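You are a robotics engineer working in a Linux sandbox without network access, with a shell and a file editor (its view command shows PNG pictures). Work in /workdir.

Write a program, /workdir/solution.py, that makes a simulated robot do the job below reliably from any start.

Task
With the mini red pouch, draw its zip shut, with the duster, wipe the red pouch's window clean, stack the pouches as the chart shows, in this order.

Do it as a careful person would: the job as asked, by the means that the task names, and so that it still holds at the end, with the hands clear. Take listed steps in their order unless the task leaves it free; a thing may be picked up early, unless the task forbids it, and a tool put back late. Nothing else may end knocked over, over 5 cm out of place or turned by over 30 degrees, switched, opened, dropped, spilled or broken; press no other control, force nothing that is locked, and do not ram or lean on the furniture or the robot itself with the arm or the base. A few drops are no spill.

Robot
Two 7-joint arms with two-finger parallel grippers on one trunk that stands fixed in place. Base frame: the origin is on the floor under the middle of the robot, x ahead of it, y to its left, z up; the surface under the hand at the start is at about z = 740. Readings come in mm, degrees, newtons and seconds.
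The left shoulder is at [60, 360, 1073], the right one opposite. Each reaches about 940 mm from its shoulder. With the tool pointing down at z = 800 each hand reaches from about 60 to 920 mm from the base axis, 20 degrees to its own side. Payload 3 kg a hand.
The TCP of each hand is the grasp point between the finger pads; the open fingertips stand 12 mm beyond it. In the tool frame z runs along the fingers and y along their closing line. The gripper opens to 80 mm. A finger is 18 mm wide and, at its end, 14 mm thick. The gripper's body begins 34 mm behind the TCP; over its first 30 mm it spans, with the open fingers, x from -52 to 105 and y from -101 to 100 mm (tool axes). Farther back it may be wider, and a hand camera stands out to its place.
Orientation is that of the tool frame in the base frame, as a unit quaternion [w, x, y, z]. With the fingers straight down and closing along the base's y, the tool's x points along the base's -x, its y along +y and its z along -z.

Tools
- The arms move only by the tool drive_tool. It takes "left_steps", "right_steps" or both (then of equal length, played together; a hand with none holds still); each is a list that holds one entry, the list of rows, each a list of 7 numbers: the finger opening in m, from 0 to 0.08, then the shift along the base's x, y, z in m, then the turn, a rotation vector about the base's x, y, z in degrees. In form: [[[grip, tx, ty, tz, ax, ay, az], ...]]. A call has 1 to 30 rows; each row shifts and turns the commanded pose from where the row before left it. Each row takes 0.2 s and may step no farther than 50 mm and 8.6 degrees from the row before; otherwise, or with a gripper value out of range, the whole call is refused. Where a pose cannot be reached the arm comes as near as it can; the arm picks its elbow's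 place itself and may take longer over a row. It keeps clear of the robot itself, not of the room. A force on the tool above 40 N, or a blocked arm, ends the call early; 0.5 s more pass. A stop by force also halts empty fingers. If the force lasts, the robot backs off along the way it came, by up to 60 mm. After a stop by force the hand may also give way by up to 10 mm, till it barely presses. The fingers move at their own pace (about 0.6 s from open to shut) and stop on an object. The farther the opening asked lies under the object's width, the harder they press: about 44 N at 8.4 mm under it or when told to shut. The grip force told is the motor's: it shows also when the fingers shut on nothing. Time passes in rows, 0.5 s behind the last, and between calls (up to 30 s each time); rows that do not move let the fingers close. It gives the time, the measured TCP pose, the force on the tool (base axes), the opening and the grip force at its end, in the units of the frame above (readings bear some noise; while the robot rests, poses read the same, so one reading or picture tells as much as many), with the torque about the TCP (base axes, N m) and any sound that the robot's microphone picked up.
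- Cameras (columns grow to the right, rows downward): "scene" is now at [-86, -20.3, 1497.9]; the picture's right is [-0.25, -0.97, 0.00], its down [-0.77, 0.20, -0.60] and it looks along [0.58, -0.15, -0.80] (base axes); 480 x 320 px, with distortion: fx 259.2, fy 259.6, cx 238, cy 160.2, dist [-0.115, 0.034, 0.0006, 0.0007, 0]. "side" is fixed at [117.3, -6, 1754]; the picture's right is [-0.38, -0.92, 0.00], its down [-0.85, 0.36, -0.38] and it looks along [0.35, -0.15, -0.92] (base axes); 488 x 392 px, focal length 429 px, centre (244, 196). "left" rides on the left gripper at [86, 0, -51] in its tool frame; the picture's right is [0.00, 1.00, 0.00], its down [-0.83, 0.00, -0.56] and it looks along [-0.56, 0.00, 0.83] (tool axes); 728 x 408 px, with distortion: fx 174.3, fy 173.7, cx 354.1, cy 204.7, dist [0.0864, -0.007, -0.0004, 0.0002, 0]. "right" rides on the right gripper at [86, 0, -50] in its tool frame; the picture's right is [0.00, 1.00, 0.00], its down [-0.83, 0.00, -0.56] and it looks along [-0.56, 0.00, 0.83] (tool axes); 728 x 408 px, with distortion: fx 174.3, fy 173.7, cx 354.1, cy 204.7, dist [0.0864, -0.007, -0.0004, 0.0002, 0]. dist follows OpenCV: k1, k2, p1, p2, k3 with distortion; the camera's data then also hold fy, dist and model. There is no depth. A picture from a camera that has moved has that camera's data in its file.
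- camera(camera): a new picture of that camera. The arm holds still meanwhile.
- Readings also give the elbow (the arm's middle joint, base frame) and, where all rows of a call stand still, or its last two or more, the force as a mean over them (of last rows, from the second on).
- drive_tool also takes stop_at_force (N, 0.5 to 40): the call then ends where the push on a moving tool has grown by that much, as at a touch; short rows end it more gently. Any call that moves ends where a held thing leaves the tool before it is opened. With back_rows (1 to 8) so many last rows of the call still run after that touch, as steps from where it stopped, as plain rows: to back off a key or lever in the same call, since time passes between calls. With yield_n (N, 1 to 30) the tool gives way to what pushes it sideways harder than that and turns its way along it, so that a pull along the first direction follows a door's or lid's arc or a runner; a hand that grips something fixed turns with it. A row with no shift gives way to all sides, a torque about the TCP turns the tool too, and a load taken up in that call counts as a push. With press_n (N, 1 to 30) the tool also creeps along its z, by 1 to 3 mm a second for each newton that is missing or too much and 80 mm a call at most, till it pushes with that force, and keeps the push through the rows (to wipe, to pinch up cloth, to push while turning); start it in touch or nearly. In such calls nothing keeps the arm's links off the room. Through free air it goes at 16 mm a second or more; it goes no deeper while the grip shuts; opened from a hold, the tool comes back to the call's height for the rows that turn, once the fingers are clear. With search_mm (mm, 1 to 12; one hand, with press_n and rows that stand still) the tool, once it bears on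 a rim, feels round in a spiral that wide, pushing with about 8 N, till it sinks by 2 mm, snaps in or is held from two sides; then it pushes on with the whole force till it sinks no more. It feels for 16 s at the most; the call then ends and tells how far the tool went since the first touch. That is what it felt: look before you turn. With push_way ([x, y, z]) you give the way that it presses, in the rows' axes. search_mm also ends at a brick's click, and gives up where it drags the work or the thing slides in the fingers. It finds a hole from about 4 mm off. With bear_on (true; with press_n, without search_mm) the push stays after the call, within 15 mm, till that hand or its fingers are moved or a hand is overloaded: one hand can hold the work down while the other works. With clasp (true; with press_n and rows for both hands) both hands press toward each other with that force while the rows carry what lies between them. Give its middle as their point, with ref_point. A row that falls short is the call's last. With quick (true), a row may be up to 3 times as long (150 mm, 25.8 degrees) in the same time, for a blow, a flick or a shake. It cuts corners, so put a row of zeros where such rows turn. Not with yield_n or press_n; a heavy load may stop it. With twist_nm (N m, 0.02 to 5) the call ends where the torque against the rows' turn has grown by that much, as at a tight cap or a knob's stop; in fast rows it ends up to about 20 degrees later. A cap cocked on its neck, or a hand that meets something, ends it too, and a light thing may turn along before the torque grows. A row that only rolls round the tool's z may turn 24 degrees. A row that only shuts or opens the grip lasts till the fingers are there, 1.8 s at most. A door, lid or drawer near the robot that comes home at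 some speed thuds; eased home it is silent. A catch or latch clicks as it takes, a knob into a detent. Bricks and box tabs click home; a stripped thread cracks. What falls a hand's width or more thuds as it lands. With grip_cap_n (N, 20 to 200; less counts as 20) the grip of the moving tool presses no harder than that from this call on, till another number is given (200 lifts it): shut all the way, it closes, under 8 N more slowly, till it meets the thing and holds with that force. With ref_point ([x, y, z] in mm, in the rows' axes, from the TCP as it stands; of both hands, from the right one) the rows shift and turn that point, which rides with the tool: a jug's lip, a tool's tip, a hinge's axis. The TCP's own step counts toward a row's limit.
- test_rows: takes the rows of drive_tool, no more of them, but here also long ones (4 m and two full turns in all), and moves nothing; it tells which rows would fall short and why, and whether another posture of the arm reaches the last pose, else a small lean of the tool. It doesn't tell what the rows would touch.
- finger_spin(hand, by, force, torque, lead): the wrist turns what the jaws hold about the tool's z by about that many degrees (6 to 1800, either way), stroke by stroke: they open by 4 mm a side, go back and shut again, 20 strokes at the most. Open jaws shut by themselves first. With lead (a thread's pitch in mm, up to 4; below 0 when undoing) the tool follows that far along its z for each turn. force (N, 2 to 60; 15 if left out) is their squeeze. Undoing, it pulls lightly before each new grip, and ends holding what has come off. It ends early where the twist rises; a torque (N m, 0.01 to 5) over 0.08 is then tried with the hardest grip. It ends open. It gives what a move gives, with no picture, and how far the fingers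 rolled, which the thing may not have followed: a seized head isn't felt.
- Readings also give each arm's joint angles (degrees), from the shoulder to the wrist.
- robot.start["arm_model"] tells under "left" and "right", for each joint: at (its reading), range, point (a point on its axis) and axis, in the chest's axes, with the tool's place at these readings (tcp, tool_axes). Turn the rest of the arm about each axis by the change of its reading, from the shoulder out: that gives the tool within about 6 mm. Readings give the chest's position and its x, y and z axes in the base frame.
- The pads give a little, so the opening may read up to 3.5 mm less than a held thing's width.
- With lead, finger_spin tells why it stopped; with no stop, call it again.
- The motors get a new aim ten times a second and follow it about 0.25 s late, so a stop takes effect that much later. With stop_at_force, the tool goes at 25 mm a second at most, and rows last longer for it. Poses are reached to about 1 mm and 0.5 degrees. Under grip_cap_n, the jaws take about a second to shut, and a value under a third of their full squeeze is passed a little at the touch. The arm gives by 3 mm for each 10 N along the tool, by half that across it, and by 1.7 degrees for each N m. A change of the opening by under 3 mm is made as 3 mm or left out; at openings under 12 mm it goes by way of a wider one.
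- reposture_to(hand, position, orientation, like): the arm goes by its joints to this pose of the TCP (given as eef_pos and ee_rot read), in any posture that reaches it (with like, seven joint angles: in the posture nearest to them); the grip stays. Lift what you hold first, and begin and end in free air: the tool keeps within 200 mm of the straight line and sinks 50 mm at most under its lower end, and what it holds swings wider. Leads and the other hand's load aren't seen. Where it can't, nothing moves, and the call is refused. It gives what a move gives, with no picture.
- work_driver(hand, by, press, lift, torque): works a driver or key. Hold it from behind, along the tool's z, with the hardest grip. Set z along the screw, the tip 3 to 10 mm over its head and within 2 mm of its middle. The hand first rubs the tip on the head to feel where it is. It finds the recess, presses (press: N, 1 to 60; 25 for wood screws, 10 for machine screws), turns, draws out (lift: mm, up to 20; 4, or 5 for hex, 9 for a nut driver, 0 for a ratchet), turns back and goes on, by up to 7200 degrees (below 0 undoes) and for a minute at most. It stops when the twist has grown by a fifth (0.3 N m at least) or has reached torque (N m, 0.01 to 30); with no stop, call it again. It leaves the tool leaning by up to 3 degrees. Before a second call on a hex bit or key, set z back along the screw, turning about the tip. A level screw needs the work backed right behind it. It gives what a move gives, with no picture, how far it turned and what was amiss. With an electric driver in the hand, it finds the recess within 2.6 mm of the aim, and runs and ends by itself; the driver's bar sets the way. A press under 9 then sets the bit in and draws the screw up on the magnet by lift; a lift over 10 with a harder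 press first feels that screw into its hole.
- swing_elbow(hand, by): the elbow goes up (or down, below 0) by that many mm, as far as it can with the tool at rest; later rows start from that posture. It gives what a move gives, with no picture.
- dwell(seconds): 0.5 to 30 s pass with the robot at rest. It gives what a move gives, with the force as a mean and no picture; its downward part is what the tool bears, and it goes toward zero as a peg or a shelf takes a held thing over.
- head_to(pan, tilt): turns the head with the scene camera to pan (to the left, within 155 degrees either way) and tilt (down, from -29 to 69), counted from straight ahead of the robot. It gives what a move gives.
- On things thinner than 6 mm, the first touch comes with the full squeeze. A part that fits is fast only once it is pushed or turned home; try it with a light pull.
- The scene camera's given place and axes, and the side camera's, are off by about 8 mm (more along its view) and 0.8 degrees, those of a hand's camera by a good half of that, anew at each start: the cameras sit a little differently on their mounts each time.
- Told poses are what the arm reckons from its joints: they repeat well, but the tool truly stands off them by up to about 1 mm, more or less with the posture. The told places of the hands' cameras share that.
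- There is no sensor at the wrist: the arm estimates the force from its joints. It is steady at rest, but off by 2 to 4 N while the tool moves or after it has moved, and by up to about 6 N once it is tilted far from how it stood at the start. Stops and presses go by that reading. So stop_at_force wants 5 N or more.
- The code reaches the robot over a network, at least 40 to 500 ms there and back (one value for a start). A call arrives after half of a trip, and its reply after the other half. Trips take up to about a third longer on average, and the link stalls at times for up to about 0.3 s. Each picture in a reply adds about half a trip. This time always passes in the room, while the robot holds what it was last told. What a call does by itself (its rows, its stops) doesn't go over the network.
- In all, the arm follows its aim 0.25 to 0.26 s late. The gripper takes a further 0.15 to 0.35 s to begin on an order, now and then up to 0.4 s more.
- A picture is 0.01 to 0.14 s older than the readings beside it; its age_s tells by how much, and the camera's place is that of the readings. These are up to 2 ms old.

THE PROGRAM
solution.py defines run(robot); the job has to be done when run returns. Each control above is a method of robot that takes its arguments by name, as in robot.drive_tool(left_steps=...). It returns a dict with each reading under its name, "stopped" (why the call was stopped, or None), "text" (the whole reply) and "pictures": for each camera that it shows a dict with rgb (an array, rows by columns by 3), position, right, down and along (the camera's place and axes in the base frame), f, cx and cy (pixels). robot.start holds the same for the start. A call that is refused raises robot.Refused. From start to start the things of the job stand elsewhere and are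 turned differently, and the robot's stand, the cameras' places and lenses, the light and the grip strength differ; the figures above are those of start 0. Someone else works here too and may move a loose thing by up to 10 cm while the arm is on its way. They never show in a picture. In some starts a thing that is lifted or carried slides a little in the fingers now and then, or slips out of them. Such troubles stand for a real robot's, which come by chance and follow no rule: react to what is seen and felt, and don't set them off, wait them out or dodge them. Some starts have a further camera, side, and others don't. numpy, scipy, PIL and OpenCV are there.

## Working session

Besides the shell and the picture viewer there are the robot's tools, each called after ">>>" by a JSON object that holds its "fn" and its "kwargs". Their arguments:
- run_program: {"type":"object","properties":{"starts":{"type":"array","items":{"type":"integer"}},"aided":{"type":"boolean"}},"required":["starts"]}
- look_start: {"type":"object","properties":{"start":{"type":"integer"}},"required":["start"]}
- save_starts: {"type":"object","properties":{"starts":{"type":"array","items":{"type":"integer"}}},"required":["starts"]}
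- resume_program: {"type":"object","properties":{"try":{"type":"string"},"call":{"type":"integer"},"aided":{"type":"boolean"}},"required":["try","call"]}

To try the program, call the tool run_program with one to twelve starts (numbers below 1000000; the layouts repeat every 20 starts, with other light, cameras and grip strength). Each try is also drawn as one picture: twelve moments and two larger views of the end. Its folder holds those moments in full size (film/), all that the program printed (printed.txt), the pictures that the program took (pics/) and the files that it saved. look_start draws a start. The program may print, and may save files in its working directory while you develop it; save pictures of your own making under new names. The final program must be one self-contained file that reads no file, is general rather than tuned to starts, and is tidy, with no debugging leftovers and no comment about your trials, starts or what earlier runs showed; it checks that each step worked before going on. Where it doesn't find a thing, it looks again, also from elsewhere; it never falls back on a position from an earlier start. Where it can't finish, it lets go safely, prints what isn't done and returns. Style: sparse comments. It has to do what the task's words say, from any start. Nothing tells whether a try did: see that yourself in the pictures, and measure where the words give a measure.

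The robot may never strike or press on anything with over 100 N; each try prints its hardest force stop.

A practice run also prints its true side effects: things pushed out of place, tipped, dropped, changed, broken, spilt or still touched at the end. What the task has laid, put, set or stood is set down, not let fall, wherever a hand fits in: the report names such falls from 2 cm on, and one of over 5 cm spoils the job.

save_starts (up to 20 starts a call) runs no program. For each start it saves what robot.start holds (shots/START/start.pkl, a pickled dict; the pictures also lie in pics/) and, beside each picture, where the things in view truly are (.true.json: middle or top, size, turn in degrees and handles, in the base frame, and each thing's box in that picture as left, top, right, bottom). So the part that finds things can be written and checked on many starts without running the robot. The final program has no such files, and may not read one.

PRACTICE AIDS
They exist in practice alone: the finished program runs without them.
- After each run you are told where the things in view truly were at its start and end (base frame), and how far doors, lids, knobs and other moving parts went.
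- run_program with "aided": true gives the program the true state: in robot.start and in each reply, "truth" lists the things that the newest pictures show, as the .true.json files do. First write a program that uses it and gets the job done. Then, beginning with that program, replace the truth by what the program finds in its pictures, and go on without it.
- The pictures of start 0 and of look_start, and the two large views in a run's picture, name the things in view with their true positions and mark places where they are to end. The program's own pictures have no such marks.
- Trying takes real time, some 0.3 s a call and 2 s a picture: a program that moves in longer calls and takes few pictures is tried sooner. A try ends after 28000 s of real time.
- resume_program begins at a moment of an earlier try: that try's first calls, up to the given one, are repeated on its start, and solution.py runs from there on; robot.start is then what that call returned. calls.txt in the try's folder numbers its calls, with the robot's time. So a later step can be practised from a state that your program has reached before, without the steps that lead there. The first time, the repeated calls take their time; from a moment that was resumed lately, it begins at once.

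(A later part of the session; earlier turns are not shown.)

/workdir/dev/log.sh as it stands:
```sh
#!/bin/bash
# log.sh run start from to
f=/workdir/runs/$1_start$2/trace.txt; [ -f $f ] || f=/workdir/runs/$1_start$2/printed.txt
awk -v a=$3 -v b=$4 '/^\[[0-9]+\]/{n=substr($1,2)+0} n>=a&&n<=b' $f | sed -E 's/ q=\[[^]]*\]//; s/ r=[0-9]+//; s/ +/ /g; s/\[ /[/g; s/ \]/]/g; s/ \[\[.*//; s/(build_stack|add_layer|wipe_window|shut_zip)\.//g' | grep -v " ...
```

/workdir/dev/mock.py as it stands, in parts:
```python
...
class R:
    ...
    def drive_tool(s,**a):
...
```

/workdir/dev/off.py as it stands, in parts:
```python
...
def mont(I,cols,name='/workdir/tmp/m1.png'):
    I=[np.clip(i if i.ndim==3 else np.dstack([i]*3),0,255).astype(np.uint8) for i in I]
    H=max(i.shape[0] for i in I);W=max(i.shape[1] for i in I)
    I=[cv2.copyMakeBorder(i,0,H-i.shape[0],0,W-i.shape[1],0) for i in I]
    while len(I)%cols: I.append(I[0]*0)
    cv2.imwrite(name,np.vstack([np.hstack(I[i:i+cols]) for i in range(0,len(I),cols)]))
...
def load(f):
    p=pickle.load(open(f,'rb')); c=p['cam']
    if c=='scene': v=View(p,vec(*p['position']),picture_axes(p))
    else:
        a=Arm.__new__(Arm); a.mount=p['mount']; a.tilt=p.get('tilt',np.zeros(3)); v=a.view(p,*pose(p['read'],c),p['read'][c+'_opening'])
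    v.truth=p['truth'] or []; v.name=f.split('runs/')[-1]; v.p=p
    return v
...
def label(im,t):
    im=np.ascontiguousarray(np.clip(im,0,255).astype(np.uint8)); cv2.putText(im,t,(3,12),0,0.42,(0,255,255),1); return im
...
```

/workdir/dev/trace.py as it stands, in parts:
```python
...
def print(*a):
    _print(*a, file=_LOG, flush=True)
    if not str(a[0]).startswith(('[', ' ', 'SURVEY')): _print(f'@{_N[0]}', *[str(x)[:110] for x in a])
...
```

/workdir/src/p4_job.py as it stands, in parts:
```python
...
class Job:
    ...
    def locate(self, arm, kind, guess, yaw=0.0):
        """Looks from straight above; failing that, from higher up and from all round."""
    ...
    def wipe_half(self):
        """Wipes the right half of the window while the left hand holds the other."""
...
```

View /workdir/start0/pics/000_scene.png

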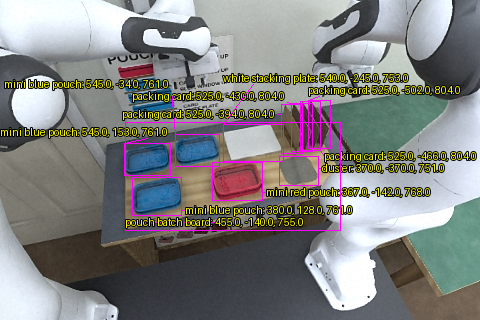

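```bash
cd /workdir && for s in 0 1 2 3 6 7 8 9 11 12; do echo "== $s"; grep -E "find_pull|shut_zip:" runs/017_start$s/trace.txt | cut -c1-150; done; cat tmp/a.py; cat runs/017_start1/printed.txt | head -40; ls runs/017_start1/film runs/017_start1/pics | head -30
```

```text
== 0
    >> find_pull ((-39.5), ([-65.9, -69.2, -16.3]), 0.6254142595376573)
    >> find_pull ((55.5), ([ 62.5, -46.3, -33.6]), 0.49700803416115896)
shut_zip: the slider is not at its end
    >> find_pull ((66.5), ([ 73.5, -62.4, -29.6]), 0.4050931291920798)
== 1
    >> find_pull ((-40.0), ([-66.1, -67.8, -17.1]), 0.7217572778195387)
shut_zip: the pull is not between the fingers
    >> find_pull ((-42.0), ([-47.4, -87. , -37.9]), 0.7914198210616762)
    >> find_pull ((13.0), ([ 39.9, -77.1, -13.9]), 0.6039637497493199)
shut_zip: the slider is not at its end
== 2
    >> find_pull ((-39.0), ([-65.4, -69.3, -17.1]), 0.745812855449133)
shut_zip: the pull is not between the fingers
    >> find_pull ((-39.5), ([-52.2, -81.1, -38.3]), 0.8107577420783594)
    >> find_pull ((14.0), ([ 40.9, -75.7, -14.7]), 0.5934889540076256)
shut_zip: the slider is not at its end
== 3
    >> find_pull ((-39.5), ([-65.6, -68.6, -18.8]), 0.7304930243079264)
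    >> find_pull ((53.5), ([ 61.9, -46.5, -31.7]), 0.5218209294336182)
shut_zip: the slider is not at its end
    >> find_pull ((-21.0), ([-47.6, -73.6, -13. ]), 0.495998494343699)
shut_zip: the pull is not between the fingers
== 6
    >> find_pull ((-38.5), ([-64.7, -68.7, -18. ]), 0.7253501873363217)
    >> find_pull ((56.5), ([ 63.9, -45.4, -32.9]), 0.5094959161111287)
== 7
    >> find_pull ((-38.0), ([-64.6, -70.1, -16.3]), 0.7096408789154306)
shut_zip: the pull is not between the fingers
    >> find_pull ((-43.0), ([-36.9, -90.5, -34.8]), 0.794227719157269)
    >> find_pull ((54.5), ([ 64.2, -45.7, -30.3]), 0.6083600606237138)
shut_zip: the slider is not at its end
== 8
    >> find_pull ((-38.5), ([-64.8, -69.3, -18. ]), 0.6922606499996877)
    >> find_pull ((59.5), ([ 61.5, -34.6,  -7.4]), 0.3901478375108646)
== 9
    >> find_pull ((-38.0), ([-64.3, -69.4, -18. ]), 0.6603825914840594)
    >> find_pull ((56.5), ([ 64.8, -44.2, -31. ]), 0.444522425532341)
== 11
    >> find_pull ((-38.5), ([-64.7, -68.7, -18. ]), 0.7428097168898538)
    >> find_pull ((69.0), ([ 62.3, -62.7, -36.9]), 0.4453190677413658)
== 12
    >> find_pull ((-37.5), ([-64. , -70.1, -17.1]), 0.6392153920704524)
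shut_zip: the pull is not between the fingers
    >> find_pull ((-43.5), ([-28.7, -83.7, -35.3]), 0.8232373787821935)
    >> find_pull ((59.0), ([ 65. , -39.1, -28.2]), 0.6339230513466256)
exec(open('/workdir/dev/off.py').read())
m=mount(start(5),'right')
def ld(f):
    p=pickle.load(open(f,'rb')); v=baseview(p,p['read'],'right',m); v.truth=p['truth']; return v
def unroll(v,t):
    S,H=np.meshgrid(np.arange(-70,100,0.125),np.arange(2,-38,-0.125))
    b=np.clip((abs(S)-26.3)/26,0,np.pi/2)*np.sign(S)
    P=np.stack([np.clip(S,-26.3,26.3)+26*np.sin(b),-50.8-26*np.cos(b)+np.maximum(abs(S)-26.3-13*np.pi,0),H],-1)
    im=np.clip(v.sample(v.rgb[...,::-1].copy(),v.project(t.pos+P@turn(Z,-t.yaw)))*1.6,0,255).astype(np.uint8)
    for s in range(-60,100,10): cv2.putText(im,f'|{s}',((s+70)*8-2,310),0,0.45,(255,255,255),1)
    return im
I=[]
for n in ("d7",):
    v=ld(f'runs/009_start5/{n}.pkl'); T=tr(v,'red')[0]; print(T); t,q=find(v,'red',Thing(vec(*T['centre'][:2],785),20)); print(t,q); I.append(unroll(v,t))
I.append(cv2.resize(v.rgb[50:350,60:660,::-1],None,fx=2,fy=2));mont(I,1)
@29 shut_zip: the pull is not between the fingers
@68 shut_zip: the slider is not at its end
@121 wipe_window: the arm fell 40 mm short
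@147 wipe_window: the arm fell 37 mm short
@179 LAYER card [-7.5 -1.3  0. ] 0.2
@188 LAYER again card [-1.5  0.5  0. ] 0.0
@204 LAYER blue [ 0.2 -1.6  0. ] -1.5
@219 LAYER card [-15.    0.2   0. ] 1.8
@220 add_layer: reposture_to was refused: it found no way there; nothing moved
@224 add_layer: reposture_to was refused: it found no way there; nothing moved
@228 add_layer: reposture_to was refused: it found no way there; nothing moved
@231 END reposture_to was refused: it found no way there; nothing moved
runs/017_start1/film:
00_0s.png
01_25s.png
02_42s.png
03_66s.png
04_90s.png
05_116s.png
06_145s.png
07_186s.png
08_234s.png
09_294s.png
10_345s.png
11_422s.png

runs/017_start1/pics:
000_left.json
000_left.png
000_right.json
000_right.png
000_scene.json
000_scene.png
000_side.json
000_side.png
002_scene.json
002_scene.png
004_left.json
004_left.png
006_left.json
006_left.png
009_left.json
```

```bash
cd /workdir && cat > tmp/z1.py <<'E'
exec(open('/workdir/dev/off.py').read())
import re
I=[]
for s in (0,1,2,3,8,11):
    fs=sorted(glob.glob(f'runs/017_start{s}/*shut_zip*.pkl'))
    # last inspect after a full draw
    idx=[i for i,f in enumerate(fs) if 'locate' in f and i>=3 and all('draw' in g for g in fs[i-3:i])][0]
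    for f in (fs[idx-1],fs[idx+1],fs[idx+2]):
        v=load(f)
        im=v.rgb[40:340,150:570,::-1] if 'draw' not in f else v.rgb[108:408,150:570,::-1]
        I.append(label(cv2.resize(im,None,fx=1.15,fy=1.15,interpolation=cv2.INTER_CUBIC),v.name[:25]))
mont(I[:9],3,'tmp/m1.png');mont(I[9:],3,'tmp/m2.png')
E
python tmp/z1.py
```

```text
(no output)
```

View /workdir/tmp/m1.png

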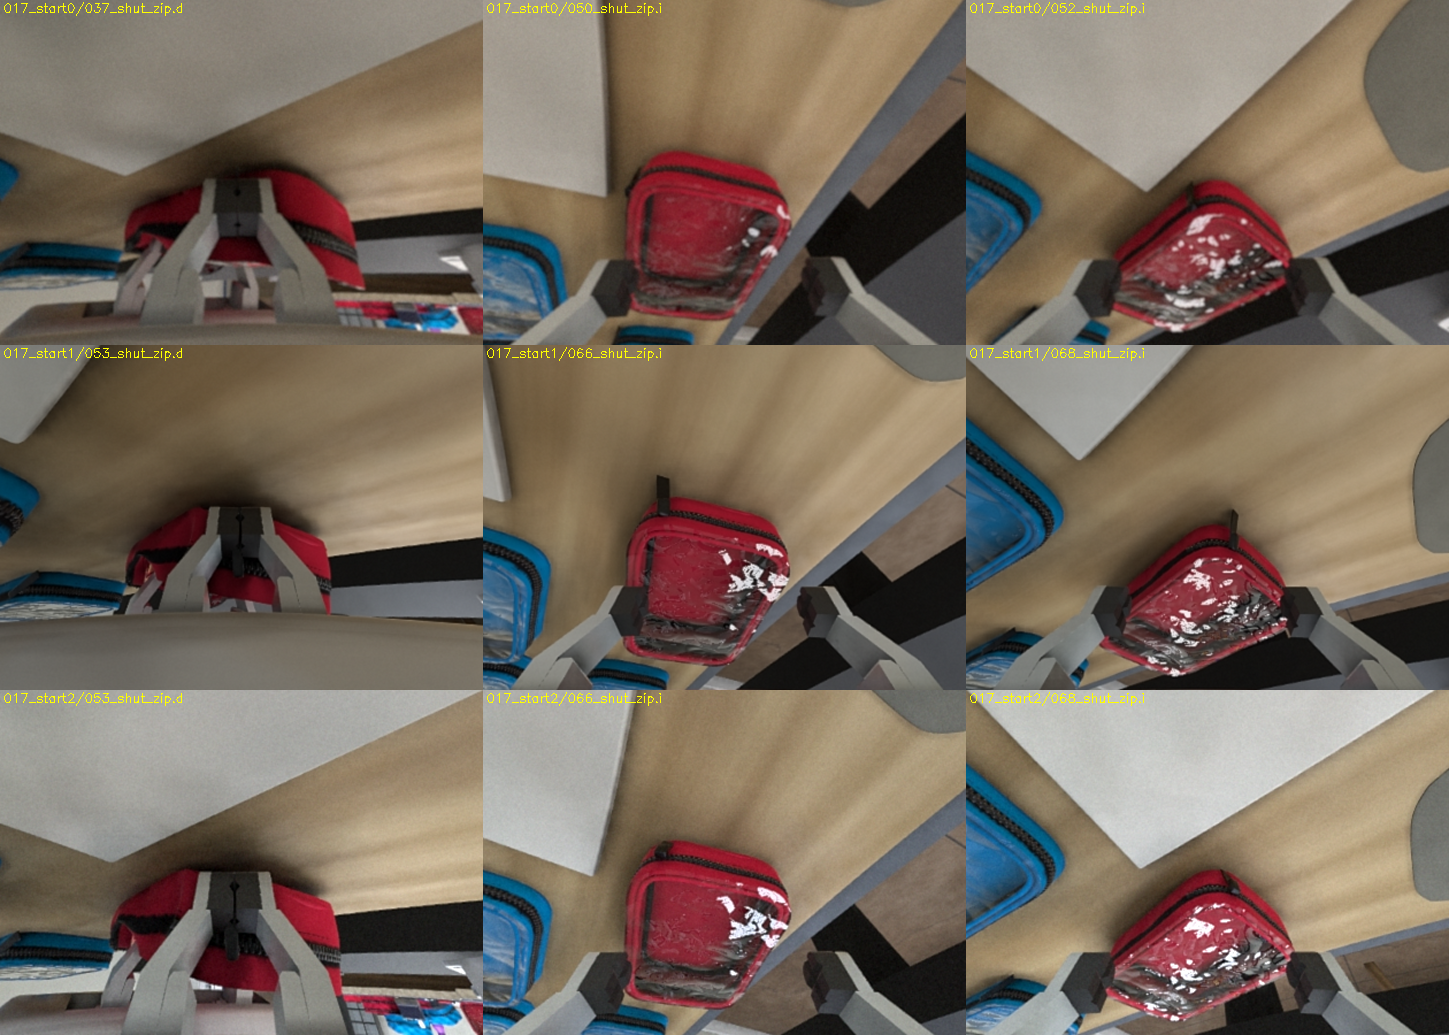

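```bash
cd /workdir && dev/log.sh 017 1 41 62; dev/log.sh 017 0 25 46;  dev/log.sh 017 12 41 62
```

```text
 >> find_pull ((-42.0), ([-47.4, -87. , -37.9]), 0.7914198210616762)
[42] t=60.1 draw_zip r [374.6 -173.9 763.6] a=[60 -1 0] e=0.4 F=[0.9 -0.4 0.7] o=26.5 g=0.0
[44] t=62.0 draw_zip r [374.6 -173.9 763.7] a=[60 -1 0] e=0.4 F=[0.8 -0.1 0.1] o=1.5 g=24.1
[46] t=64.8 draw_zip r [379.4 -175.7 766.] a=[86 -1 0] e=0.5 F=[0.4 0.3 -1.4] o=1.5 g=24.4
[47] t=65.5 draw_zip r [379.4 -175.5 766.1] a=[86 -1 0] e=0.5 F=[0.7 0.5 -1.3] o=1.5 g=24.2
[48] t=68.0 draw_zip.swing l [417.7 138.6 904.2] a=[-64 16 0] e=0.5 F=[-1. -0.7 2.] o=79.9 g=0.0
[49] t=71.0 draw_zip.hold l [415.9 -56.6 774.9] a=[-64 16 0] e=2.9 F=[-1.6 -2.7 6.7] o=49.8 g=0.0
 T mini red pouch [419, -92, 764] 786.0
[50] t=72.3 draw_zip.hold l [416.7 -57.6 767.6] a=[-64 16 0] e=4.8 F=[-2.8 -0.9 18.5] o=50.0 g=0.4
 T mini red pouch [419, -93, 762] 785.0
[51] t=78.9 draw_zip r [458.6 -177. 773.6] a=[146 13 0] e=77.9 F=[-2.4 2.2 -2.8] o=1.5 g=23.8
 T mini red pouch [422, -93, 764] 793.0
[52] t=83.3 draw_zip r [485.7 -138.6 775.2] a=[146 13 0] e=3.2 F=[2.3 -5.9 -0.1] o=1.5 g=23.8
 T mini red pouch [426, -79, 765] 795.0
[54] t=84.6 draw_zip r [485. -146.6 775.4] a=[146 13 0] e=1.7 F=[2.4 1.3 -1.7] o=1.5 g=24.1
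[55] t=86.0 draw_zip r [485.6 -147.6 774.9] a=[146 13 0] e=2.1 F=[1.9 -2.3 -0.5] o=13.2 g=0.0
[56] t=87.2 draw_zip r [496.1 -154.7 786.6] a=[146 13 0] e=0.7 F=[0. -0.5 -1.6] o=13.6 g=0.1
 T mini red pouch [426, -81, 763] 788.0
[57] t=88.7 draw_zip.rise l [415.9 -56. 817.4] a=[-64 16 0] e=10.4 F=[-0.4 -0.3 2.] o=50.0 g=0.0
 T mini red pouch [424, -82, 767] 786.0
[58] t=90.3 draw_zip l [418.5 139.4 905.] a=[-64 16 0] e=1.2 F=[0.2 -0.5 0.4] o=50.0 g=0.1
[59] t=92.5 draw_zip.park.swing l [419.1 580.4 1020.8] a=[0 0 0] e=1.3 F=[-0.4 0.5 0.] o=50.0 g=0.1
[60] t=93.7 inspect_zip.locate.rise r [496.2 -156. 904.2] a=[146 13 0] e=0.8 F=[-0.5 0.1 -0.4] o=13.6 g=0.0
[61] t=96.7 inspect_zip.locate.swing r [429.7 -58.2 897.1] a=[70 0 0] e=0.8 F=[1. -0.6 -0.2] o=13.6 g=0.1
[62] t=98.1 inspect_zip.locate r [429.8 -58.4 897.] a=[70 0 0] e=0.8 F=[1. -0.4 -0.3] o=79.9 g=0.0
 >> find_pull ((-39.5), ([-65.9, -69.2, -16.3]), 0.6254142595376573)
[26] t=44.6 draw_zip r [317.3 -221.8 774.9] a=[25 -8 0] e=0.5 F=[0. 0.5 1.4] o=53.9 g=0.1
[28] t=46.5 draw_zip r [317.4 -221.9 774.9] a=[25 -8 0] e=0.5 F=[0.2 0.6 1.4] o=1.2 g=43.7
[30] t=49.3 draw_zip r [330.4 -231.5 774.8] a=[85 -8 0] e=0.6 F=[-1.1 1.5 1.2] o=0.9 g=43.6
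 T mini red pouch [368, -144, 767] 786.0
[31] t=50.1 draw_zip r [330.4 -231.5 774.8] a=[85 -8 0] e=0.6 F=[-0.8 1.6 1.2] o=0.9 g=43.8
[32] t=52.8 draw_zip.swing l [369.4 90.1 903.9] a=[-65 16 0] e=0.6 F=[-0.3 -1.2 -0.9] o=80.0 g=0.0
[33] t=55.7 draw_zip.hold l [366.5 -106.6 775.1] a=[-65 16 0] e=3.6 F=[-1.3 -1. 6.1] o=49.9 g=0.2
 T mini red pouch [368, -144, 763] 785.0
[34] t=57.4 draw_zip.hold l [366.8 -107.2 768.4] a=[-65 16 0] e=3.9 F=[-0.5 -0.2 17.1] o=50.2 g=1.0
[35] t=64.0 draw_zip r [428.8 -220.4 774.4] a=[145 13 0] e=32.5 F=[-0.4 -1.6 0.8] o=0.6 g=42.5
 T mini red pouch [372, -144, 763] 789.0
[36] t=67.0 draw_zip r [438. -190.9 773.8] a=[145 13 0] e=1.8 F=[1.9 -5.7 -0.3] o=0.6 g=42.8
 T mini red pouch [372, -142, 764] 791.0
[38] t=68.3 draw_zip r [437.9 -198.7 773.9] a=[145 13 0] e=0.7 F=[1.7 0.8 -0.4] o=0.6 g=43.6
[39] t=69.9 draw_zip r [438.1 -199.8 773.7] a=[145 13 0] e=0.8 F=[1.6 1.4 0.2] o=13.6 g=0.1
[40] t=71.2 draw_zip r [449.7 -207.6 785.9] a=[145 13 0] e=0.7 F=[-0.9 1.5 0.5] o=13.6 g=0.0
[41] t=72.8 draw_zip.rise l [366.2 -105. 817.7] a=[-65 16 0] e=10.9 F=[0.9 -0.4 -0.8] o=49.9 g=0.1
 T mini red pouch [371, -143, 768] 786.0
[42] t=74.4 draw_zip l [370.9 89.1 903.8] a=[-65 16 0] e=1.2 F=[1.1 0.8 -0.2] o=49.9 g=0.0
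[43] t=77.4 draw_zip.park.swing l [420.3 579.1 1020.] a=[0 0 0] e=0.9 F=[0.3 0. 0.7] o=49.9 g=0.2
 T white stacking plate [520, -268, 753] -90.0 0 
[44] t=78.6 inspect_zip.locate.rise r [450.1 -207.8 904.] a=[145 13 0] e=1.0 F=[-0.5 0.2 -1.2] o=13.6 g=0.2
[45] t=82.6 inspect_zip.locate.swing r [381.3 -108.7 907.3] a=[70 0 0] e=0.4 F=[-0.7 0.4 0.] o=13.6 g=0.0
[46] t=84.2 inspect_zip.locate r [381.3 -108.8 907.1] a=[70 0 0] e=0.4 F=[-0.8 0.4 0.] o=79.7 g=0.1
 >> find_pull ((-43.5), ([-28.7, -83.7, -35.3]), 0.8232373787821935)
[42] t=64.9 draw_zip r [429.7 -229.5 762.9] a=[87 0 0] e=0.6 F=[-1.3 -1.2 0.7] o=52.1 g=0.1
[44] t=67.1 draw_zip r [429.9 -229.6 763.2] a=[87 0 0] e=0.3 F=[-1.2 -1.2 0.8] o=1.5 g=36.1
 T mini red pouch [469, -142, 768] 786.0
[46] t=69.9 draw_zip r [429.9 -229.5 765.5] a=[87 0 0] e=0.4 F=[-1.8 -0.3 -0.8] o=1.5 g=35.9
[47] t=70.7 draw_zip r [429.9 -229.5 765.5] a=[87 0 0] e=0.4 F=[-1.9 -0.3 -0.8] o=1.5 g=36.2
[48] t=73.0 draw_zip.swing l [466.8 88.9 903.7] a=[-64 16 0] e=0.5 F=[0.1 0.6 -0.7] o=80.2 g=0.0
[49] t=76.0 draw_zip.hold l [467.6 -107. 775.] a=[-64 16 0] e=3.3 F=[-1.2 0.9 6.1] o=49.8 g=0.1
 T mini red pouch [469, -142, 764] 786.0
[50] t=77.4 draw_zip.hold l [468.4 -107.4 768.3] a=[-64 16 0] e=3.8 F=[-2.6 0. 15.4] o=50.2 g=0.1
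 T mini red pouch [469, -142, 762] 785.0
[51] t=84.0 draw_zip r [510.9 -231.6 773.7] a=[146 13 0] e=80.1 F=[-3.3 -1. -0.1] o=1.5 g=36.0
 T mini red pouch [473, -143, 764] 793.0
[52] t=88.4 draw_zip r [540.7 -189.5 774.3] a=[146 13 0] e=1.8 F=[-1.1 -6.4 1.9] o=1.5 g=35.5
 T mini red pouch [473, -140, 766] 798.0
[54] t=89.8 draw_zip r [538.6 -198.6 773.7] a=[146 13 0] e=1.0 F=[-0.7 0.8 -0.9] o=1.5 g=35.8
[55] t=91.5 draw_zip r [539.3 -198.9 774.1] a=[146 13 0] e=0.4 F=[-1.1 -0.9 0.] o=14.4 g=0.0
[56] t=92.7 draw_zip r [552.4 -207.3 786.5] a=[146 13 0] e=0.8 F=[-1.4 -1.2 0.3] o=14.4 g=0.2
[57] t=94.3 draw_zip.rise l [468. -105.8 816.] a=[-64 16 0] e=12.4 F=[0.3 0. -1.2] o=50.2 g=0.1
[58] t=96.1 draw_zip l [466.6 88.7 904.3] a=[-64 16 0] e=0.8 F=[0.6 1.1 -0.5] o=50.2 g=0.1
[59] t=98.8 draw_zip.park.swing l [419.9 580. 1020.5] a=[0 0 0] e=0.5 F=[0.3 0.5 0.6] o=50.2 g=0.1
[60] t=100.0 inspect_zip.locate.rise r [552.1 -207.7 903.3] a=[146 13 0] e=0.7 F=[-0.3 -1.3 -0.7] o=14.4 g=0.0
[61] t=103.0 inspect_zip.locate.swing r [481.7 -112.1 905.2] a=[70 0 0] e=0.4 F=[-1.7 -0.8 0.3] o=14.4 g=0.0
[62] t=104.6 inspect_zip.locate r [481.7 -112.2 905.3] a=[70 0 0] e=0.3 F=[-1.6 -0.8 0.2] o=80.2 g=0.0
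```

View /workdir/tmp/m2.png

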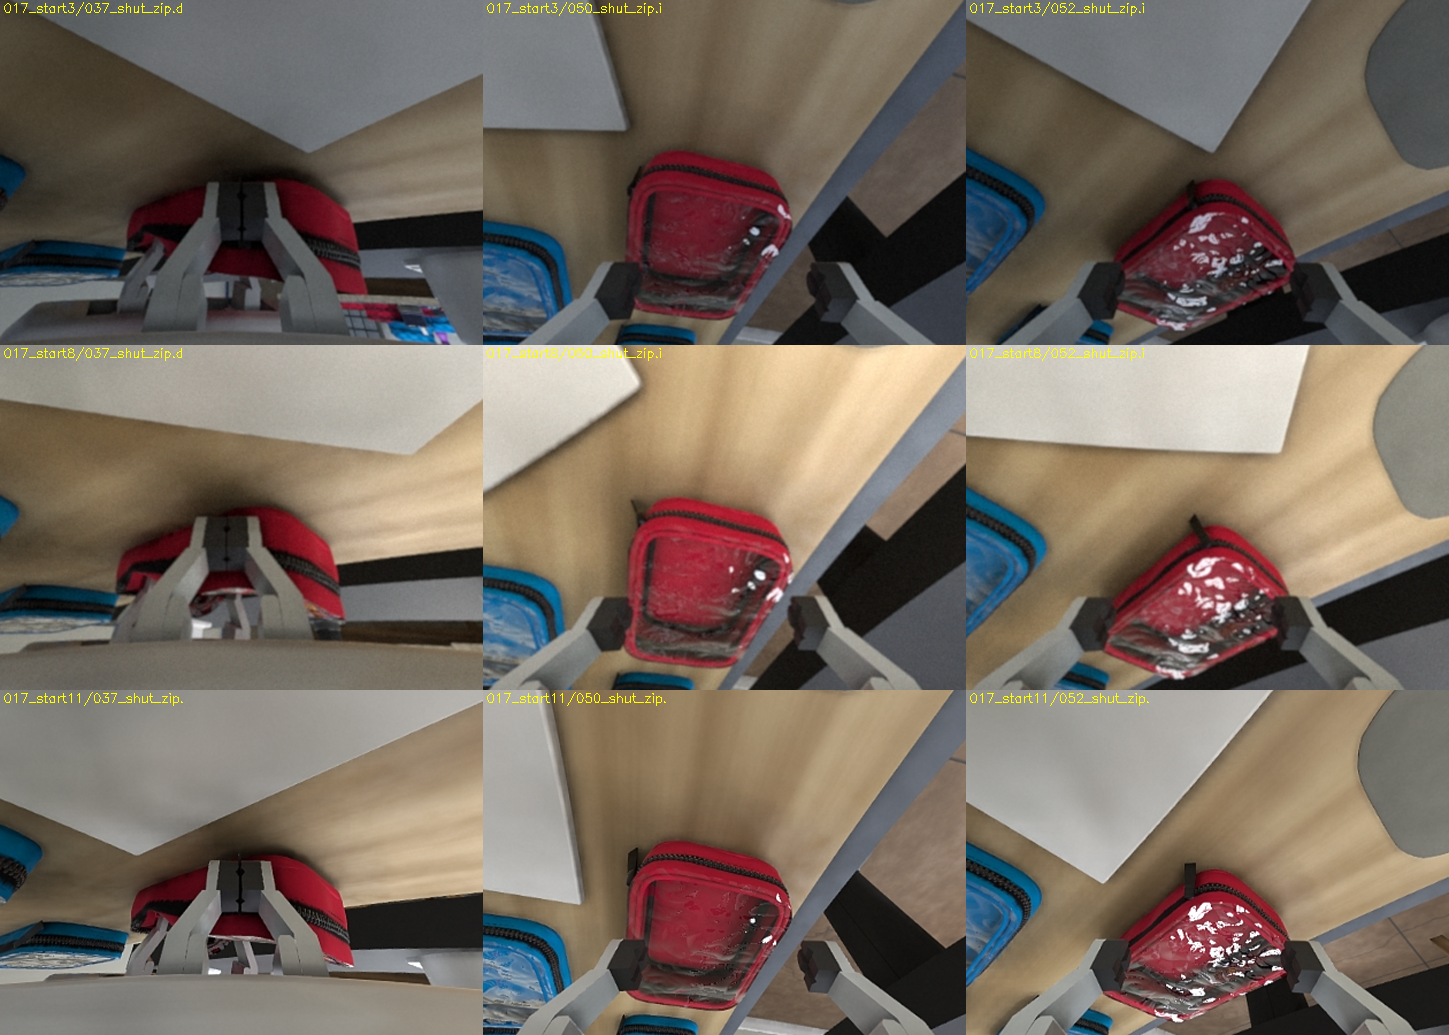

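```bash
cd /workdir && dev/log.sh 017 1 78 124 150; grep -E "^\[(11[89]|12[01])\]" runs/017_start1/trace.txt | sed 's/.*q=//'; echo; grep -E "^\[(7[2-5])\]" runs/017_start6/trace.txt
```

```text
[78] t=121.6 wipe_half.stand_by.swing r [511.4 -287.2 904.1] a=[103 10 0] e=0.9 F=[-0.2 -0.5 -0.1] o=3.4 g=24.3
 T duster [509, -280, 877] 911.0
[79] t=124.9 wipe_half.locate.swing l [420.7 -112.9 904.2] a=[-90 0 0] e=0.5 F=[-0.1 -0.1 0.] o=50.0 g=0.0
[80] t=126.3 wipe_half.locate l [420.8 -112.8 904.3] a=[-90 0 0] e=0.5 F=[-0.1 0.1 0.] o=79.9 g=0.1
 >> find red [422.8 -78.6 785.1] yaw 13.0 q=0.85 (guess [423.9 -80.9 785.1] 13)
[82] t=129.5 wipe_half.hold l [409.6 -21. 774.7] a=[-77 20 0] e=2.7 F=[-1.3 -1.1 8.6] o=43.3 g=0.0
 T mini red pouch [423, -78, 763] 785.0
[83] t=130.9 wipe_half.hold l [409.9 -20.9 770.1] a=[-77 20 0] e=2.3 F=[-0.7 -1.4 17.2] o=43.0 g=0.1
[84] t=134.3 wipe_half r [430.2 -112.6 788.7] a=[103 28 0] e=0.8 F=[0.7 -0.2 2.7] o=3.4 g=23.6
 T mini red pouch [424, -79, 761] 783.0
 T duster [429, -99, 775] 800.0
[85] t=140.8 wipe_half r [435.9 -134.8 789.] a=[103 28 0] e=30.2 F=[0.8 2. 2.8] o=3.4 g=23.9
 T mini red pouch [428, -77, 761] 784.0
 T duster [432, -113, 776] 803.0
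[86] t=145.0 wipe_half r [406.7 -140.6 789.3] a=[103 28 0] e=1.8 F=[0.8 4.5 3.9] o=3.4 g=24.3
 T mini red pouch [426, -78, 761] 787.0
 T duster [406, -118, 777] 802.0
[87] t=146.6 wipe_half r [438.4 -147.4 904.8] a=[103 28 0] e=0.7 F=[1. 0.9 0.2] o=3.4 g=23.7
 T mini red pouch [427, -77, 763] 786.0
 T duster [434, -133, 881] 917.0
[88] t=148.1 wipe_half.stand_by.swing r [510.5 -284.7 904.3] a=[103 10 0] e=1.0 F=[0.1 0.9 0.6] o=3.4 g=24.6
 T duster [509, -277, 878] 911.0
[89] t=149.7 wipe_half.rise l [408.9 -20.3 819.9] a=[-78 20 0] e=10.3 F=[-0.5 -1.3 -0.5] o=44.0 g=0.0
 T mini red pouch [427, -72, 767] 786.0
[90] t=150.7 wipe_half.locate.rise l [408.8 -19.7 904.8] a=[-77 20 0] e=0.9 F=[0. -0.9 -0.3] o=44.0 g=0.0
[91] t=152.2 wipe_half.locate.swing l [419.6 -109.9 904.2] a=[-90 0 0] e=0.6 F=[-1. -0.1 0.3] o=44.0 g=0.0
[92] t=153.4 wipe_half.locate l [419.3 -109.9 904.2] a=[-90 0 0] e=0.6 F=[-0.2 0. -0.1] o=79.9 g=0.0
 >> find red [425.4 -68.2 785.1] yaw 17.2 q=0.87 (guess [422.8 -78.6 785.1] 13)
[94] t=154.6 wipe_half.stand_by.swing r [528.8 -265.7 903.7] a=[107 10 0] e=0.9 F=[0.5 -0.9 0.] o=3.4 g=23.8
 T duster [527, -258, 877] 910.0
[95] t=155.4 wipe_half.locate.swing l [422.3 -101. 904.4] a=[-90 0 0] e=0.9 F=[-0.2 -0.3 0.9] o=79.9 g=0.1
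 >> find red [425.4 -68.6 785.1] yaw 17.5 q=0.83 (guess [425.4 -68.2 785.1] 17)
[97] t=158.6 wipe_half.hold l [407.7 -12.1 775.1] a=[-72 20 0] e=3.1 F=[-0.8 -2.8 5.8] o=43.3 g=0.2
 T mini red pouch [426, -68, 763] 785.0
[98] t=160.0 wipe_half.hold l [407.9 -12.3 770.4] a=[-72 20 0] e=2.0 F=[-2.5 -2. 16.6] o=43.1 g=0.0
[99] t=163.4 wipe_half r [436. -102.3 788.4] a=[108 28 0] e=0.7 F=[-1.5 1. 3.] o=3.4 g=24.1
 T mini red pouch [426, -69, 761] 784.0
 T duster [433, -87, 775] 800.0
[100] t=170.0 wipe_half r [443. -123.9 789.] a=[108 28 0] e=30.2 F=[0.1 3.2 2.3] o=3.4 g=23.9
 T mini red pouch [429, -68, 761] 783.0
 T duster [439, -103, 776] 800.0
[101] t=174.2 wipe_half r [413.9 -132.2 789.3] a=[108 28 0] e=1.5 F=[0.6 4.9 3.5] o=3.4 g=24.0
 T duster [412, -109, 776] 803.0
[102] t=175.7 wipe_half r [446.1 -135.8 905.4] a=[108 28 0] e=0.6 F=[0.1 -0.3 -0.4] o=3.4 g=23.9
 T mini red pouch [429, -67, 763] 787.0
 T duster [441, -121, 882] 917.0
[103] t=177.2 wipe_half.stand_by.swing r [529.7 -266.4 904.1] a=[108 10 0] e=0.6 F=[1.4 1.3 1.2] o=3.4 g=24.2
[104] t=178.8 wipe_half.rise l [407.3 -11.6 820.5] a=[-73 20 0] e=9.9 F=[0. -1. 0.] o=44.0 g=0.1
 T mini red pouch [427, -64, 767] 786.0
[105] t=179.8 wipe_half.locate.rise l [407.3 -11.4 904.1] a=[-73 20 0] e=0.5 F=[-0.5 -1.6 -0.4] o=44.0 g=0.1
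[106] t=181.3 wipe_half.locate.swing l [422.3 -100.7 903.9] a=[-90 0 0] e=0.5 F=[-0.6 -0.3 1.3] o=44.0 g=0.0
[107] t=182.7 wipe_half.locate l [422.1 -100.6 904.] a=[-90 0 0] e=0.5 F=[-0.7 0.1 1.3] o=79.9 g=0.1
 >> find red [425.8 -60.2 785.1] yaw 17.0 q=0.86 (guess [425.4 -68.6 785.1] 18)
[109] t=186.1 turn_pouch.swing l [425.7 -60.6 903.7] a=[17 0 0] e=0.5 F=[-0.3 -0.9 -0.4] o=79.9 g=0.0
[110] t=187.1 turn_pouch l [426.2 -60.3 825.4] a=[17 0 0] e=0.5 F=[0.6 -0.7 0.7] o=79.9 g=0.0
[111] t=193.7 turn_pouch l [426. -60.7 785.] a=[-188 0 0] e=73.4 F=[-0.2 1.4 3.2] o=79.5 g=0.1
 T mini red pouch [426, -57, 765] 783.0
[112] t=196.2 turn_pouch l [425.8 -60.3 835.5] a=[-188 0 0] e=0.5 F=[0. -1.2 1.] o=79.9 g=0.0
 T mini red pouch [428, -57, 767] 786.0
[113] t=197.4 wipe_half.stand_by.swing r [465.6 -279.9 904.1] a=[90 10 0] e=0.5 F=[0.3 1.5 0.4] o=3.4 g=24.1
 T duster [466, -271, 877] 911.0
[114] t=198.5 wipe_half.locate.rise l [425.1 -60. 904.2] a=[-188 0 0] e=0.7 F=[-0.5 -0.7 2.] o=79.9 g=0.1
[115] t=201.1 wipe_half.locate.swing l [423.2 -91.5 903.8] a=[-90 0 0] e=0.5 F=[1.3 -0.7 -0.3] o=79.9 g=0.1
 >> find red [426.1 -57.6 785.1] yaw -6.5 q=0.87 (guess [425.8 -60.2 785.1] 0)
[117] t=204.2 wipe_half.hold l [433.3 1.4 774.4] a=[-96 20 0] e=2.4 F=[-0.7 -2.9 6.6] o=43.5 g=0.0
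 T mini red pouch [427, -51, 763] 785.0
[118] t=205.6 wipe_half.hold l [433.6 0.6 769.] a=[-96 20 0] e=3.5 F=[-1.7 -2.9 17.4] o=43.7 g=0.1
[119] t=209.0 wipe_half r [421.7 -92. 789.2] a=[84 28 -8] e=1.3 F=[-2.7 1.2 2.2] o=3.4 g=24.4
 T mini red pouch [428, -52, 761] 784.0
 T duster [423, -76, 774] 802.0
[120] t=210.6 wipe_half r [422.1 -88.4 786.7] a=[84 28 -8] e=40.0 F=[-0.5 0.2 1.3] o=3.4 g=24.4
 T duster [422, -69, 774] 801.0
[121] t=211.3 wipe_half r [422.2 -88.4 786.8] a=[84 28 -8] e=40.1 F=[-0.5 0. 1.3] o=3.4 g=23.6
wipe_window: the arm fell 40 mm short
[122] t=212.5 let_go.rise l [432.5 2.3 805.7] a=[-97 20 -1] e=8.2 F=[-0.7 -1.6 1.5] o=44.0 g=0.0
 T mini red pouch [428, -50, 765] 786.0
 T duster [421, -68, 777] 804.0
[123] t=213.8 let_go l [432.4 41.9 895.8] a=[-97 20 0] e=0.4 F=[0.1 -0.4 0.5] o=44.0 g=0.1
[124] t=216.1 let_go.park.swing l [419.3 580.3 1020.6] a=[0 0 0] e=1.0 F=[0.4 -0.3 0.1] o=44.0 g=0.0
[  22   31   24  135   44    6 -100]
[  11   21   24  143   74   19 -124]
[  13   22   22  142   75   19 -124]
[  13   22   22  142   75   19 -124]

[72] t=118.8 r=336 wipe_window.wipe_half.hold l [471.8  18.3 767.9] a=[-88  20   0] e=4.5 F=[-0.3 -2.5 15.2] o=43.7 g=0.1 q=[ 20  32  22 132  43   6 -93]
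[73] t=122.2 r=349 wipe_window.wipe_half r [473.6 -76.  788.4] a=[92 28  0] e=0.8 F=[-0.5 -1.5  2.6] o=3.1 g=33.9 q=[  20   25   14  135   73   19 -129]
[74] t=123.8 r=357 wipe_window.wipe_half r [473.4 -72.7 786.9] a=[92 28  0] e=39.2 F=[-0.2 -4.   2.4] o=3.1 g=33.7 q=[  20   25   14  135   73   19 -129]
[75] t=124.7 r=361 wipe_window.wipe_half r [473.6 -72.6 787.4] a=[92 28  0] e=39.4 F=[ 0.2 -4.2  1.9] o=3.1 g=34.1 q=[  20   25   14  135   72   19 -129]
```

```bash
cd /workdir && grep -E "^ *(120|121)\b" runs/017_start1/calls.txt | cut -c1-400; python - <<'E'
import pickle
p=pickle.load(open('/workdir/runs/017_start1/116_wipe_window.wipe_half.locate.pkl','rb'))
print(p['read'].keys()); print(p['read']['text'][:600])
E
grep -E "^\[(8[3-6]|14[3-7])\]" runs/017_start1/trace.txt | sed -E 's/ +/ /g'; grep -E "wipe_half r" runs/017_start6/trace.txt | sed -E 's/ +/ /g';  grep -E "wipe_half r|hold l" runs/017_start0/trace.txt | sed -E 's/ +/ /g' | head -9; cat dev/kin.py
```

```text
120 210.6 s drive_tool
121 211.3 s drive_tool
dict_keys(['stopped', 'text', 't', 'left_eef_pos', 'left_ee_rot', 'left_contact_force', 'left_wrist_torque', 'left_opening', 'left_gripper_force', 'left_joint angles', 'left_elbow', 'right_eef_pos', 'right_ee_rot', 'right_contact_force', 'right_wrist_torque', 'right_opening', 'right_gripper_force', 'right_joint angles', 'right_elbow', 'chest position', 'chest axes', 'head pan, tilt', 'truth', "left joints allow a turn about the tool's z of", "right joints allow a turn about the tool's z of", 'taken', 'stopped in row 22 (right hand)', 'left_mean force', 'right_mean force', 'left_still pressing with'])
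taken
[83] t=130.9 r=338 wipe_window.wipe_half.hold l [409.9 -20.9 770.1] a=[-77 20 0] e=2.3 F=[-0.7 -1.4 17.2] o=43.0 g=0.1 q=[ 23 32 28 138 42 -6 -75]
[84] t=134.3 r=355 wipe_window.wipe_half r [ 430.2 -112.6 788.7] a=[103 28 0] e=0.8 F=[ 0.7 -0.2 2.7] o=3.4 g=23.6 q=[ 21 20 11 143 70 24 -139]
[85] t=140.8 r=388 wipe_window.wipe_half r [ 435.9 -134.8 789. ] a=[103 28 0] e=30.2 F=[0.8 2. 2.8] o=3.4 g=23.9 q=[ 18 19 10 144 69 25 -141]
[86] t=145.0 r=411 wipe_window.wipe_half r [ 406.7 -140.6 789.3] a=[103 28 0] e=1.8 F=[0.8 4.5 3.9] o=3.4 g=24.3 q=[ 17 17 13 148 74 24 -145]
[143] t=254.8 r=838 wipe_window.wipe_half.hold l [436.8 7.9 774.6] a=[-100 20 0] e=2.6 F=[-0.6 -1.1 6.3] o=43.5 g=0.1 q=[ 22 29 21 135 45 10 -103]
[144] t=256.2 r=845 wipe_window.wipe_half.hold l [436.9 7.3 768.5] a=[-100 20 0] e=3.9 F=[-2.6 -1.1 19.6] o=43.5 g=0.0 q=[ 22 30 22 134 45 9 -104]
[145] t=260.9 r=886 wipe_window.wipe_half r [419.5 -84.8 788.8] a=[80 28 -9] e=0.9 F=[-1. 0.2 0.2] o=3.6 g=24.5 q=[ 58 22 -22 142 87 33 -125]
[146] t=262.3 r=902 wipe_window.wipe_half r [419.8 -85.6 787. ] a=[80 28 -9] e=37.3 F=[0.4 0.1 0.7] o=3.6 g=24.1 q=[ 58 22 -22 141 87 33 -126]
[147] t=263.1 r=909 wipe_window.wipe_half r [419.9 -85.7 787.1] a=[80 28 -9] e=37.3 F=[0.5 0. 0.7] o=3.6 g=24.0 q=[ 58 22 -22 141 87 33 -126]
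[73] t=122.2 r=349 wipe_window.wipe_half r [473.6 -76. 788.4] a=[92 28 0] e=0.8 F=[-0.5 -1.5 2.6] o=3.1 g=33.9 q=[ 20 25 14 135 73 19 -129]
[74] t=123.8 r=357 wipe_window.wipe_half r [473.4 -72.7 786.9] a=[92 28 0] e=39.2 F=[-0.2 -4. 2.4] o=3.1 g=33.7 q=[ 20 25 14 135 73 19 -129]
[75] t=124.7 r=361 wipe_window.wipe_half r [473.6 -72.6 787.4] a=[92 28 0] e=39.4 F=[ 0.2 -4.2 1.9] o=3.1 g=34.1 q=[ 20 25 14 135 72 19 -129]
[99] t=177.7 r=525 wipe_window.wipe_half r [479.7 -68.3 789.1] a=[96 28 0] e=1.1 F=[-0.6 -2.2 2.5] o=3.2 g=34.0 q=[ 16 26 18 134 64 19 -126]
[100] t=179.1 r=535 wipe_window.wipe_half r [479.8 -66. 787.1] a=[96 28 0] e=39.2 F=[ 0.2 -3.2 1.4] o=3.2 g=33.9 q=[ 15 27 19 134 64 18 -125]
[101] t=180.9 r=543 wipe_window.wipe_half r [465. -67.3 787.4] a=[96 28 0] e=29.6 F=[2.8 0.1 0. ] o=3.2 g=33.6 q=[ 45 25 -10 134 79 28 -133]
[33] t=55.7 r=132 shut_zip.draw_zip.hold l [ 366.5 -106.6 775.1] a=[-65 16 0] e=3.6 F=[-1.3 -1. 6.1] o=49.9 g=0.2 q=[ 52 32 5 133 4 -1 -13]
[34] t=57.4 r=139 shut_zip.draw_zip.hold l [ 366.8 -107.2 768.4] a=[-65 16 0] e=3.9 F=[-0.5 -0.2 17.1] o=50.2 g=1.0 q=[ 52 33 5 133 4 -2 -13]
[74] t=125.8 r=311 wipe_window.wipe_half.hold l [370.7 -79.6 775.2] a=[-88 20 0] e=3.6 F=[-2.7 0. 7.9] o=43.7 g=0.1 q=[ 32 32 24 135 33 -2 -70]
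[75] t=127.2 r=315 wipe_window.wipe_half.hold l [370.9 -79.7 770.5] a=[-88 20 0] e=1.8 F=[-3.8 0.3 18.9] o=43.4 g=0.0 q=[ 32 33 24 135 32 -2 -70]
[76] t=130.6 r=329 wipe_window.wipe_half r [ 371.9 -174.1 788.3] a=[ 92 28 -15] e=0.8 F=[2.5 1.4 3. ] o=3.1 g=43.8 q=[ -16 17 37 154 50 27 -122]
[77] t=137.2 r=367 wipe_window.wipe_half r [ 373.2 -197.5 788.2] a=[ 92 28 -15] e=30.4 F=[4.6 0.5 2.2] o=3.1 g=43.9 q=[ -19 16 36 155 48 29 -123]
[78] t=141.4 r=389 wipe_window.wipe_half r [ 343.3 -196.9 788.3] a=[ 92 28 -15] e=1.2 F=[3.2 3.7 0.9] o=3.4 g=44.5 q=[ -20 14 40 159 54 28 -128]
[79] t=143.0 r=399 wipe_window.wipe_half r [ 372.7 -209. 904.8] a=[ 92 28 -15] e=0.4 F=[ 0.5 -0.3 -1. ] o=3.1 g=44.1 q=[ -22 -12 37 157 48 54 -118]
[94] t=171.6 r=507 wipe_window.wipe_half.hold l [386.1 -41.2 774.4] a=[-96 20 0] e=2.7 F=[-1.2 0.9 6.8] o=43.7 g=0.1 q=[ 28 30 25 136 45 3 -92]
import numpy as np, pickle
from scipy.spatial.transform import Rotation as Rot
from scipy.spatial import cKDTree
from lib0 import rot, Rz, DOWN, V, rotvec
AM = pickle.load(open('/workdir/shots/5/start.pkl','rb'))['arm_model']
def rod(a,t):
    K=np.array([[0,-a[2],a[1]],[a[2],0,-a[0]],[-a[1],a[0],0]]); return np.eye(3)+np.sin(t)*K+(1-np.cos(t))*K@K
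def fk(h,q):
    m=AM[h]; R=np.eye(3); t=V(0,0,1073); P=[];A=[]
    for i in range(7):
        p=np.array(m['point'][i]); a=np.array(m['axis'][i]); a=a/np.linalg.norm(a)
        P.append(R@p+t); A.append(R@a)
        r=rod(a,np.radians(q[i]-m['at'][i])); t=t+R@(p-r@p); R=R@r
    return R@np.array(m['tcp'])+t, R@np.array(m['tool_axes']).T, np.array(P), np.array(A)
def jac(h,q):
    p,R,P,A=fk(h,q); return p,R,np.vstack([np.cross(A,p-P).T/1000,A.T])
def box(x,y,z,s=8):
    g=[np.linspace(a,b,int(abs(b-a)/s)+2) for a,b in (x,y,z)]
    X=np.stack(np.meshgrid(*g,indexing='ij'),-1); m=np.ones(X.shape[:3],bool); m[1:-1,1:-1,1:-1]=False
    return X[m]
def cyl(r,z0,z1):
    a,z=np.meshgrid(np.linspace(0,2*np.pi,36),np.arange(z0,z1+1,8)); return np.c_[r*np.cos(a).ravel(),r*np.sin(a).ravel(),z.ravel()]
HAND=np.vstack([box((-24,24),(-102,102),(-34,-60)),box((-32,32),(-104,104),(-60,-100)),box((-52,-30),(-25,25),(-52,-100)),box((62,108),(-22,22),(-36,-85)),box((30,70),(-10,10),(-70,-110)),cyl(47,-160,-100),cyl(54,-295,-160)])
def hand(p,R,g=0):
    f=np.vstack([box((-9,9),(g/2,g/2+15),(12,-8),4),box((-10,10),(g/2,g/2+26),(-18,-34),4)])
    return np.vstack([HAND,f,f*[1,-1,1]])@R.T+p
def dist(a,b): return cKDTree(a).query(b)[0].min()
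```

```bash
cd /workdir && cat > solution.py <<'E'
import numpy as np
def run(robot):
    s = robot.start
    print(s['left_eef_pos'], s['right_eef_pos'])
    def t(label, rows):
        print(label, '::', robot.test_rows(right_steps=[rows])['text'][:420])
    step = [[0, 0, 0.005, 0, 0, 0, 0]] * 10
    t('plain', step)
    t('lean+6', [[0, 0, 0, 0, 6, 0, 0]] + step)
    t('lean+12', [[0, 0, 0, 0, 6, 0, 0]] * 2 + step)
    t('yaw+15', [[0, 0, 0, 0, 0, 0, 7.5]] * 2 + step)
    t('yaw-15', [[0, 0, 0, 0, 0, 0, -7.5]] * 2 + step)
    t('x+30', [[0, 0.03, 0, 0, 0, 0, 0]] + step)
    t('x-30', [[0, -0.03, 0, 0, 0, 0, 0]] + step)
    t('up', [[0, 0, 0, 0.04, 0, 0, 0]] + step)
    print(robot.drive_tool(right_steps=[step[:7]])['text'][:1500])
E
```

```text
(no output)
```

>>> {"fn": "resume_program", "kwargs": {"try": "017_start6", "call": 73}}

```text
start 6: the program ran to its end; ended at 124 s after 9 calls; force stops 0; side effects: batch red is still touched; picture: runs/018_start6/film.png
truly, at the start (base frame, mm): mini red pouch middle [467.0, -42.0, 768.0]; duster middle [470.0, -270.0, 751.0], its own corners [[519.0, -322.0, 750.0], [520.0, -217.0, 750.0], [421.0, -218.0, 750.0], [420.0, -322.0, 750.0]], 100% lying open; packing card middle [625.0, -293.0, 804.0], turned 0.0 degrees; packing card middle [625.0, -329.0, 804.0], turned 0.0 degrees; packing card middle [625.0, -365.0, 804.0], turned 0.0 degrees; packing card middle [625.0, -401.0, 804.0], turned 0.0 degrees; mini blue pouch middle [480.0, 228.0, 761.0]; mini blue pouch middle [645.0, 253.0, 761.0]; mini blue pouch middle [645.0, 66.0, 761.0]; white stacking plate middle [668.0, -141.0, 753.0], turned -102.0 degrees; pouch batch board middle [555.0, -40.0, 755.0], turned -90.0 degrees
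truly, at the end (base frame, mm): mini red pouch middle [477.0, -36.0, 761.0]; duster middle [478.0, -57.0, 777.0], its own corners [[483.0, -3.0, 786.0], [474.0, -15.0, 756.0], [475.0, -103.0, 779.0], [478.0, -78.0, 765.0]], 28% lying open; packing card middle [625.0, -295.0, 804.0], turned 0.0 degrees; packing card middle [625.0, -331.0, 804.0], turned 0.0 degrees; packing card middle [625.0, -367.0, 804.0], turned 0.0 degrees; packing card middle [625.0, -403.0, 804.0], turned 0.0 degrees; mini blue pouch middle [480.0, 228.0, 761.0]; mini blue pouch middle [645.0, 253.0, 761.0]; mini blue pouch middle [645.0, 66.0, 761.0]; white stacking plate middle [668.0, -141.0, 753.0], turned -102.0 degrees; pouch batch board middle [555.0, -40.0, 755.0], turned -90.0 degrees
truly, parts that move: door lever turns from 0 (shut) to 40 (open) degrees: -0 at the start, -0 to -0 on the way, -0 at the end
[471.9, 18.5, 767.5] [473.6, -76.0, 788.5]
plain :: right hand would fall short: row 2, 3, 4, 5, 6, 7, 8, 9, 10 (row 2: the arm would meet the other arm; short by 5.0 mm and 0.0 degrees; another posture of the arm reaches the last pose)
lean+6 :: right hand would fall short: row 9, 10, 11 (row 9: the arm would meet the other arm; short by 3.0 mm and 0.0 degrees; another posture of the arm reaches the last pose)
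lean+12 :: every row is in reach
yaw+15 :: right hand would fall short: row 8, 9, 10, 11, 12 (row 8: the arm would meet the other arm; short by 5.0 mm and 0.0 degrees; another posture of the arm reaches the last pose)
yaw-15 :: right hand would fall short: row 3, 4, 5, 6, 7, 8, 9, 10, 11, 12 (row 3: the arm would meet the other arm; short by 4.0 mm and 0.0 degrees; another posture of the arm reaches the last pose)
x+30 :: right hand would fall short: row 7, 8, 9, 10, 11 (row 7: the arm would meet the other arm; short by 5.0 mm and 0.0 degrees; another posture of the arm reaches the last pose)
x-30 :: right hand would fall short: row 1, 2, 3, 4, 5, 6, 7, 8, 9, 10, 11 (row 1: the arm would meet the other arm; short by 20.0 mm and 0.0 degrees; another posture of the arm reaches the last pose)
up :: right hand would fall short: row 8, 9, 10, 11 (row 8: the arm would meet the other arm; short by 5.0 mm and 0.0 degrees; another posture of the arm reaches the last pose)
t: 124.1
left_eef_pos: [472.0, 18.6, 767.5]
left_ee_rot: [0.126, 0.683, 0.71, -0.119]
left_contact_force: [-1.6, -1.4, 20.1]
left_still pressing with: 20
left_wrist_torque: [0.14, 0.24, 0.02]
left_opening: 43.5
left_gripper_force: 0.1
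left_joint angles: [19.6, 32.4, 21.4, 132.1, 42.6, 5.9, -93.0]
left_elbow: [270.0, 253.0, 1299.2]
right_eef_pos: [474.2, -70.8, 788.8]
right_ee_rot: [-0.168, 0.699, -0.674, -0.173]
right_contact_force: [0.4, -2.5, 1.9]
right_wrist_torque: [0.09, 0.02, 0.08]
right_opening: 3.1
right_gripper_force: 33.5
right_joint angles: [23.0, 25.1, 11.6, 134.4, 73.1, 19.7, -128.8]
right_elbow: [244.0, -264.1, 1324.8]
right hand out of reach, approached as far as the arm can: row 2 (row 2: the arm would meet the other arm; short by 5.0 mm and 0.0 degrees)
right joints allow a turn about the tool's z of: [250.0, 0.0]
chest position: [-0.3, -0.2, 1073.2]
chest axes: [[1.0, 0.0, 0.0004], [0.0, 1.0, 0.0001], [-0.0004, -0.0001, 1.0]]
head pan, tilt: [-40.0, 49.9]
```

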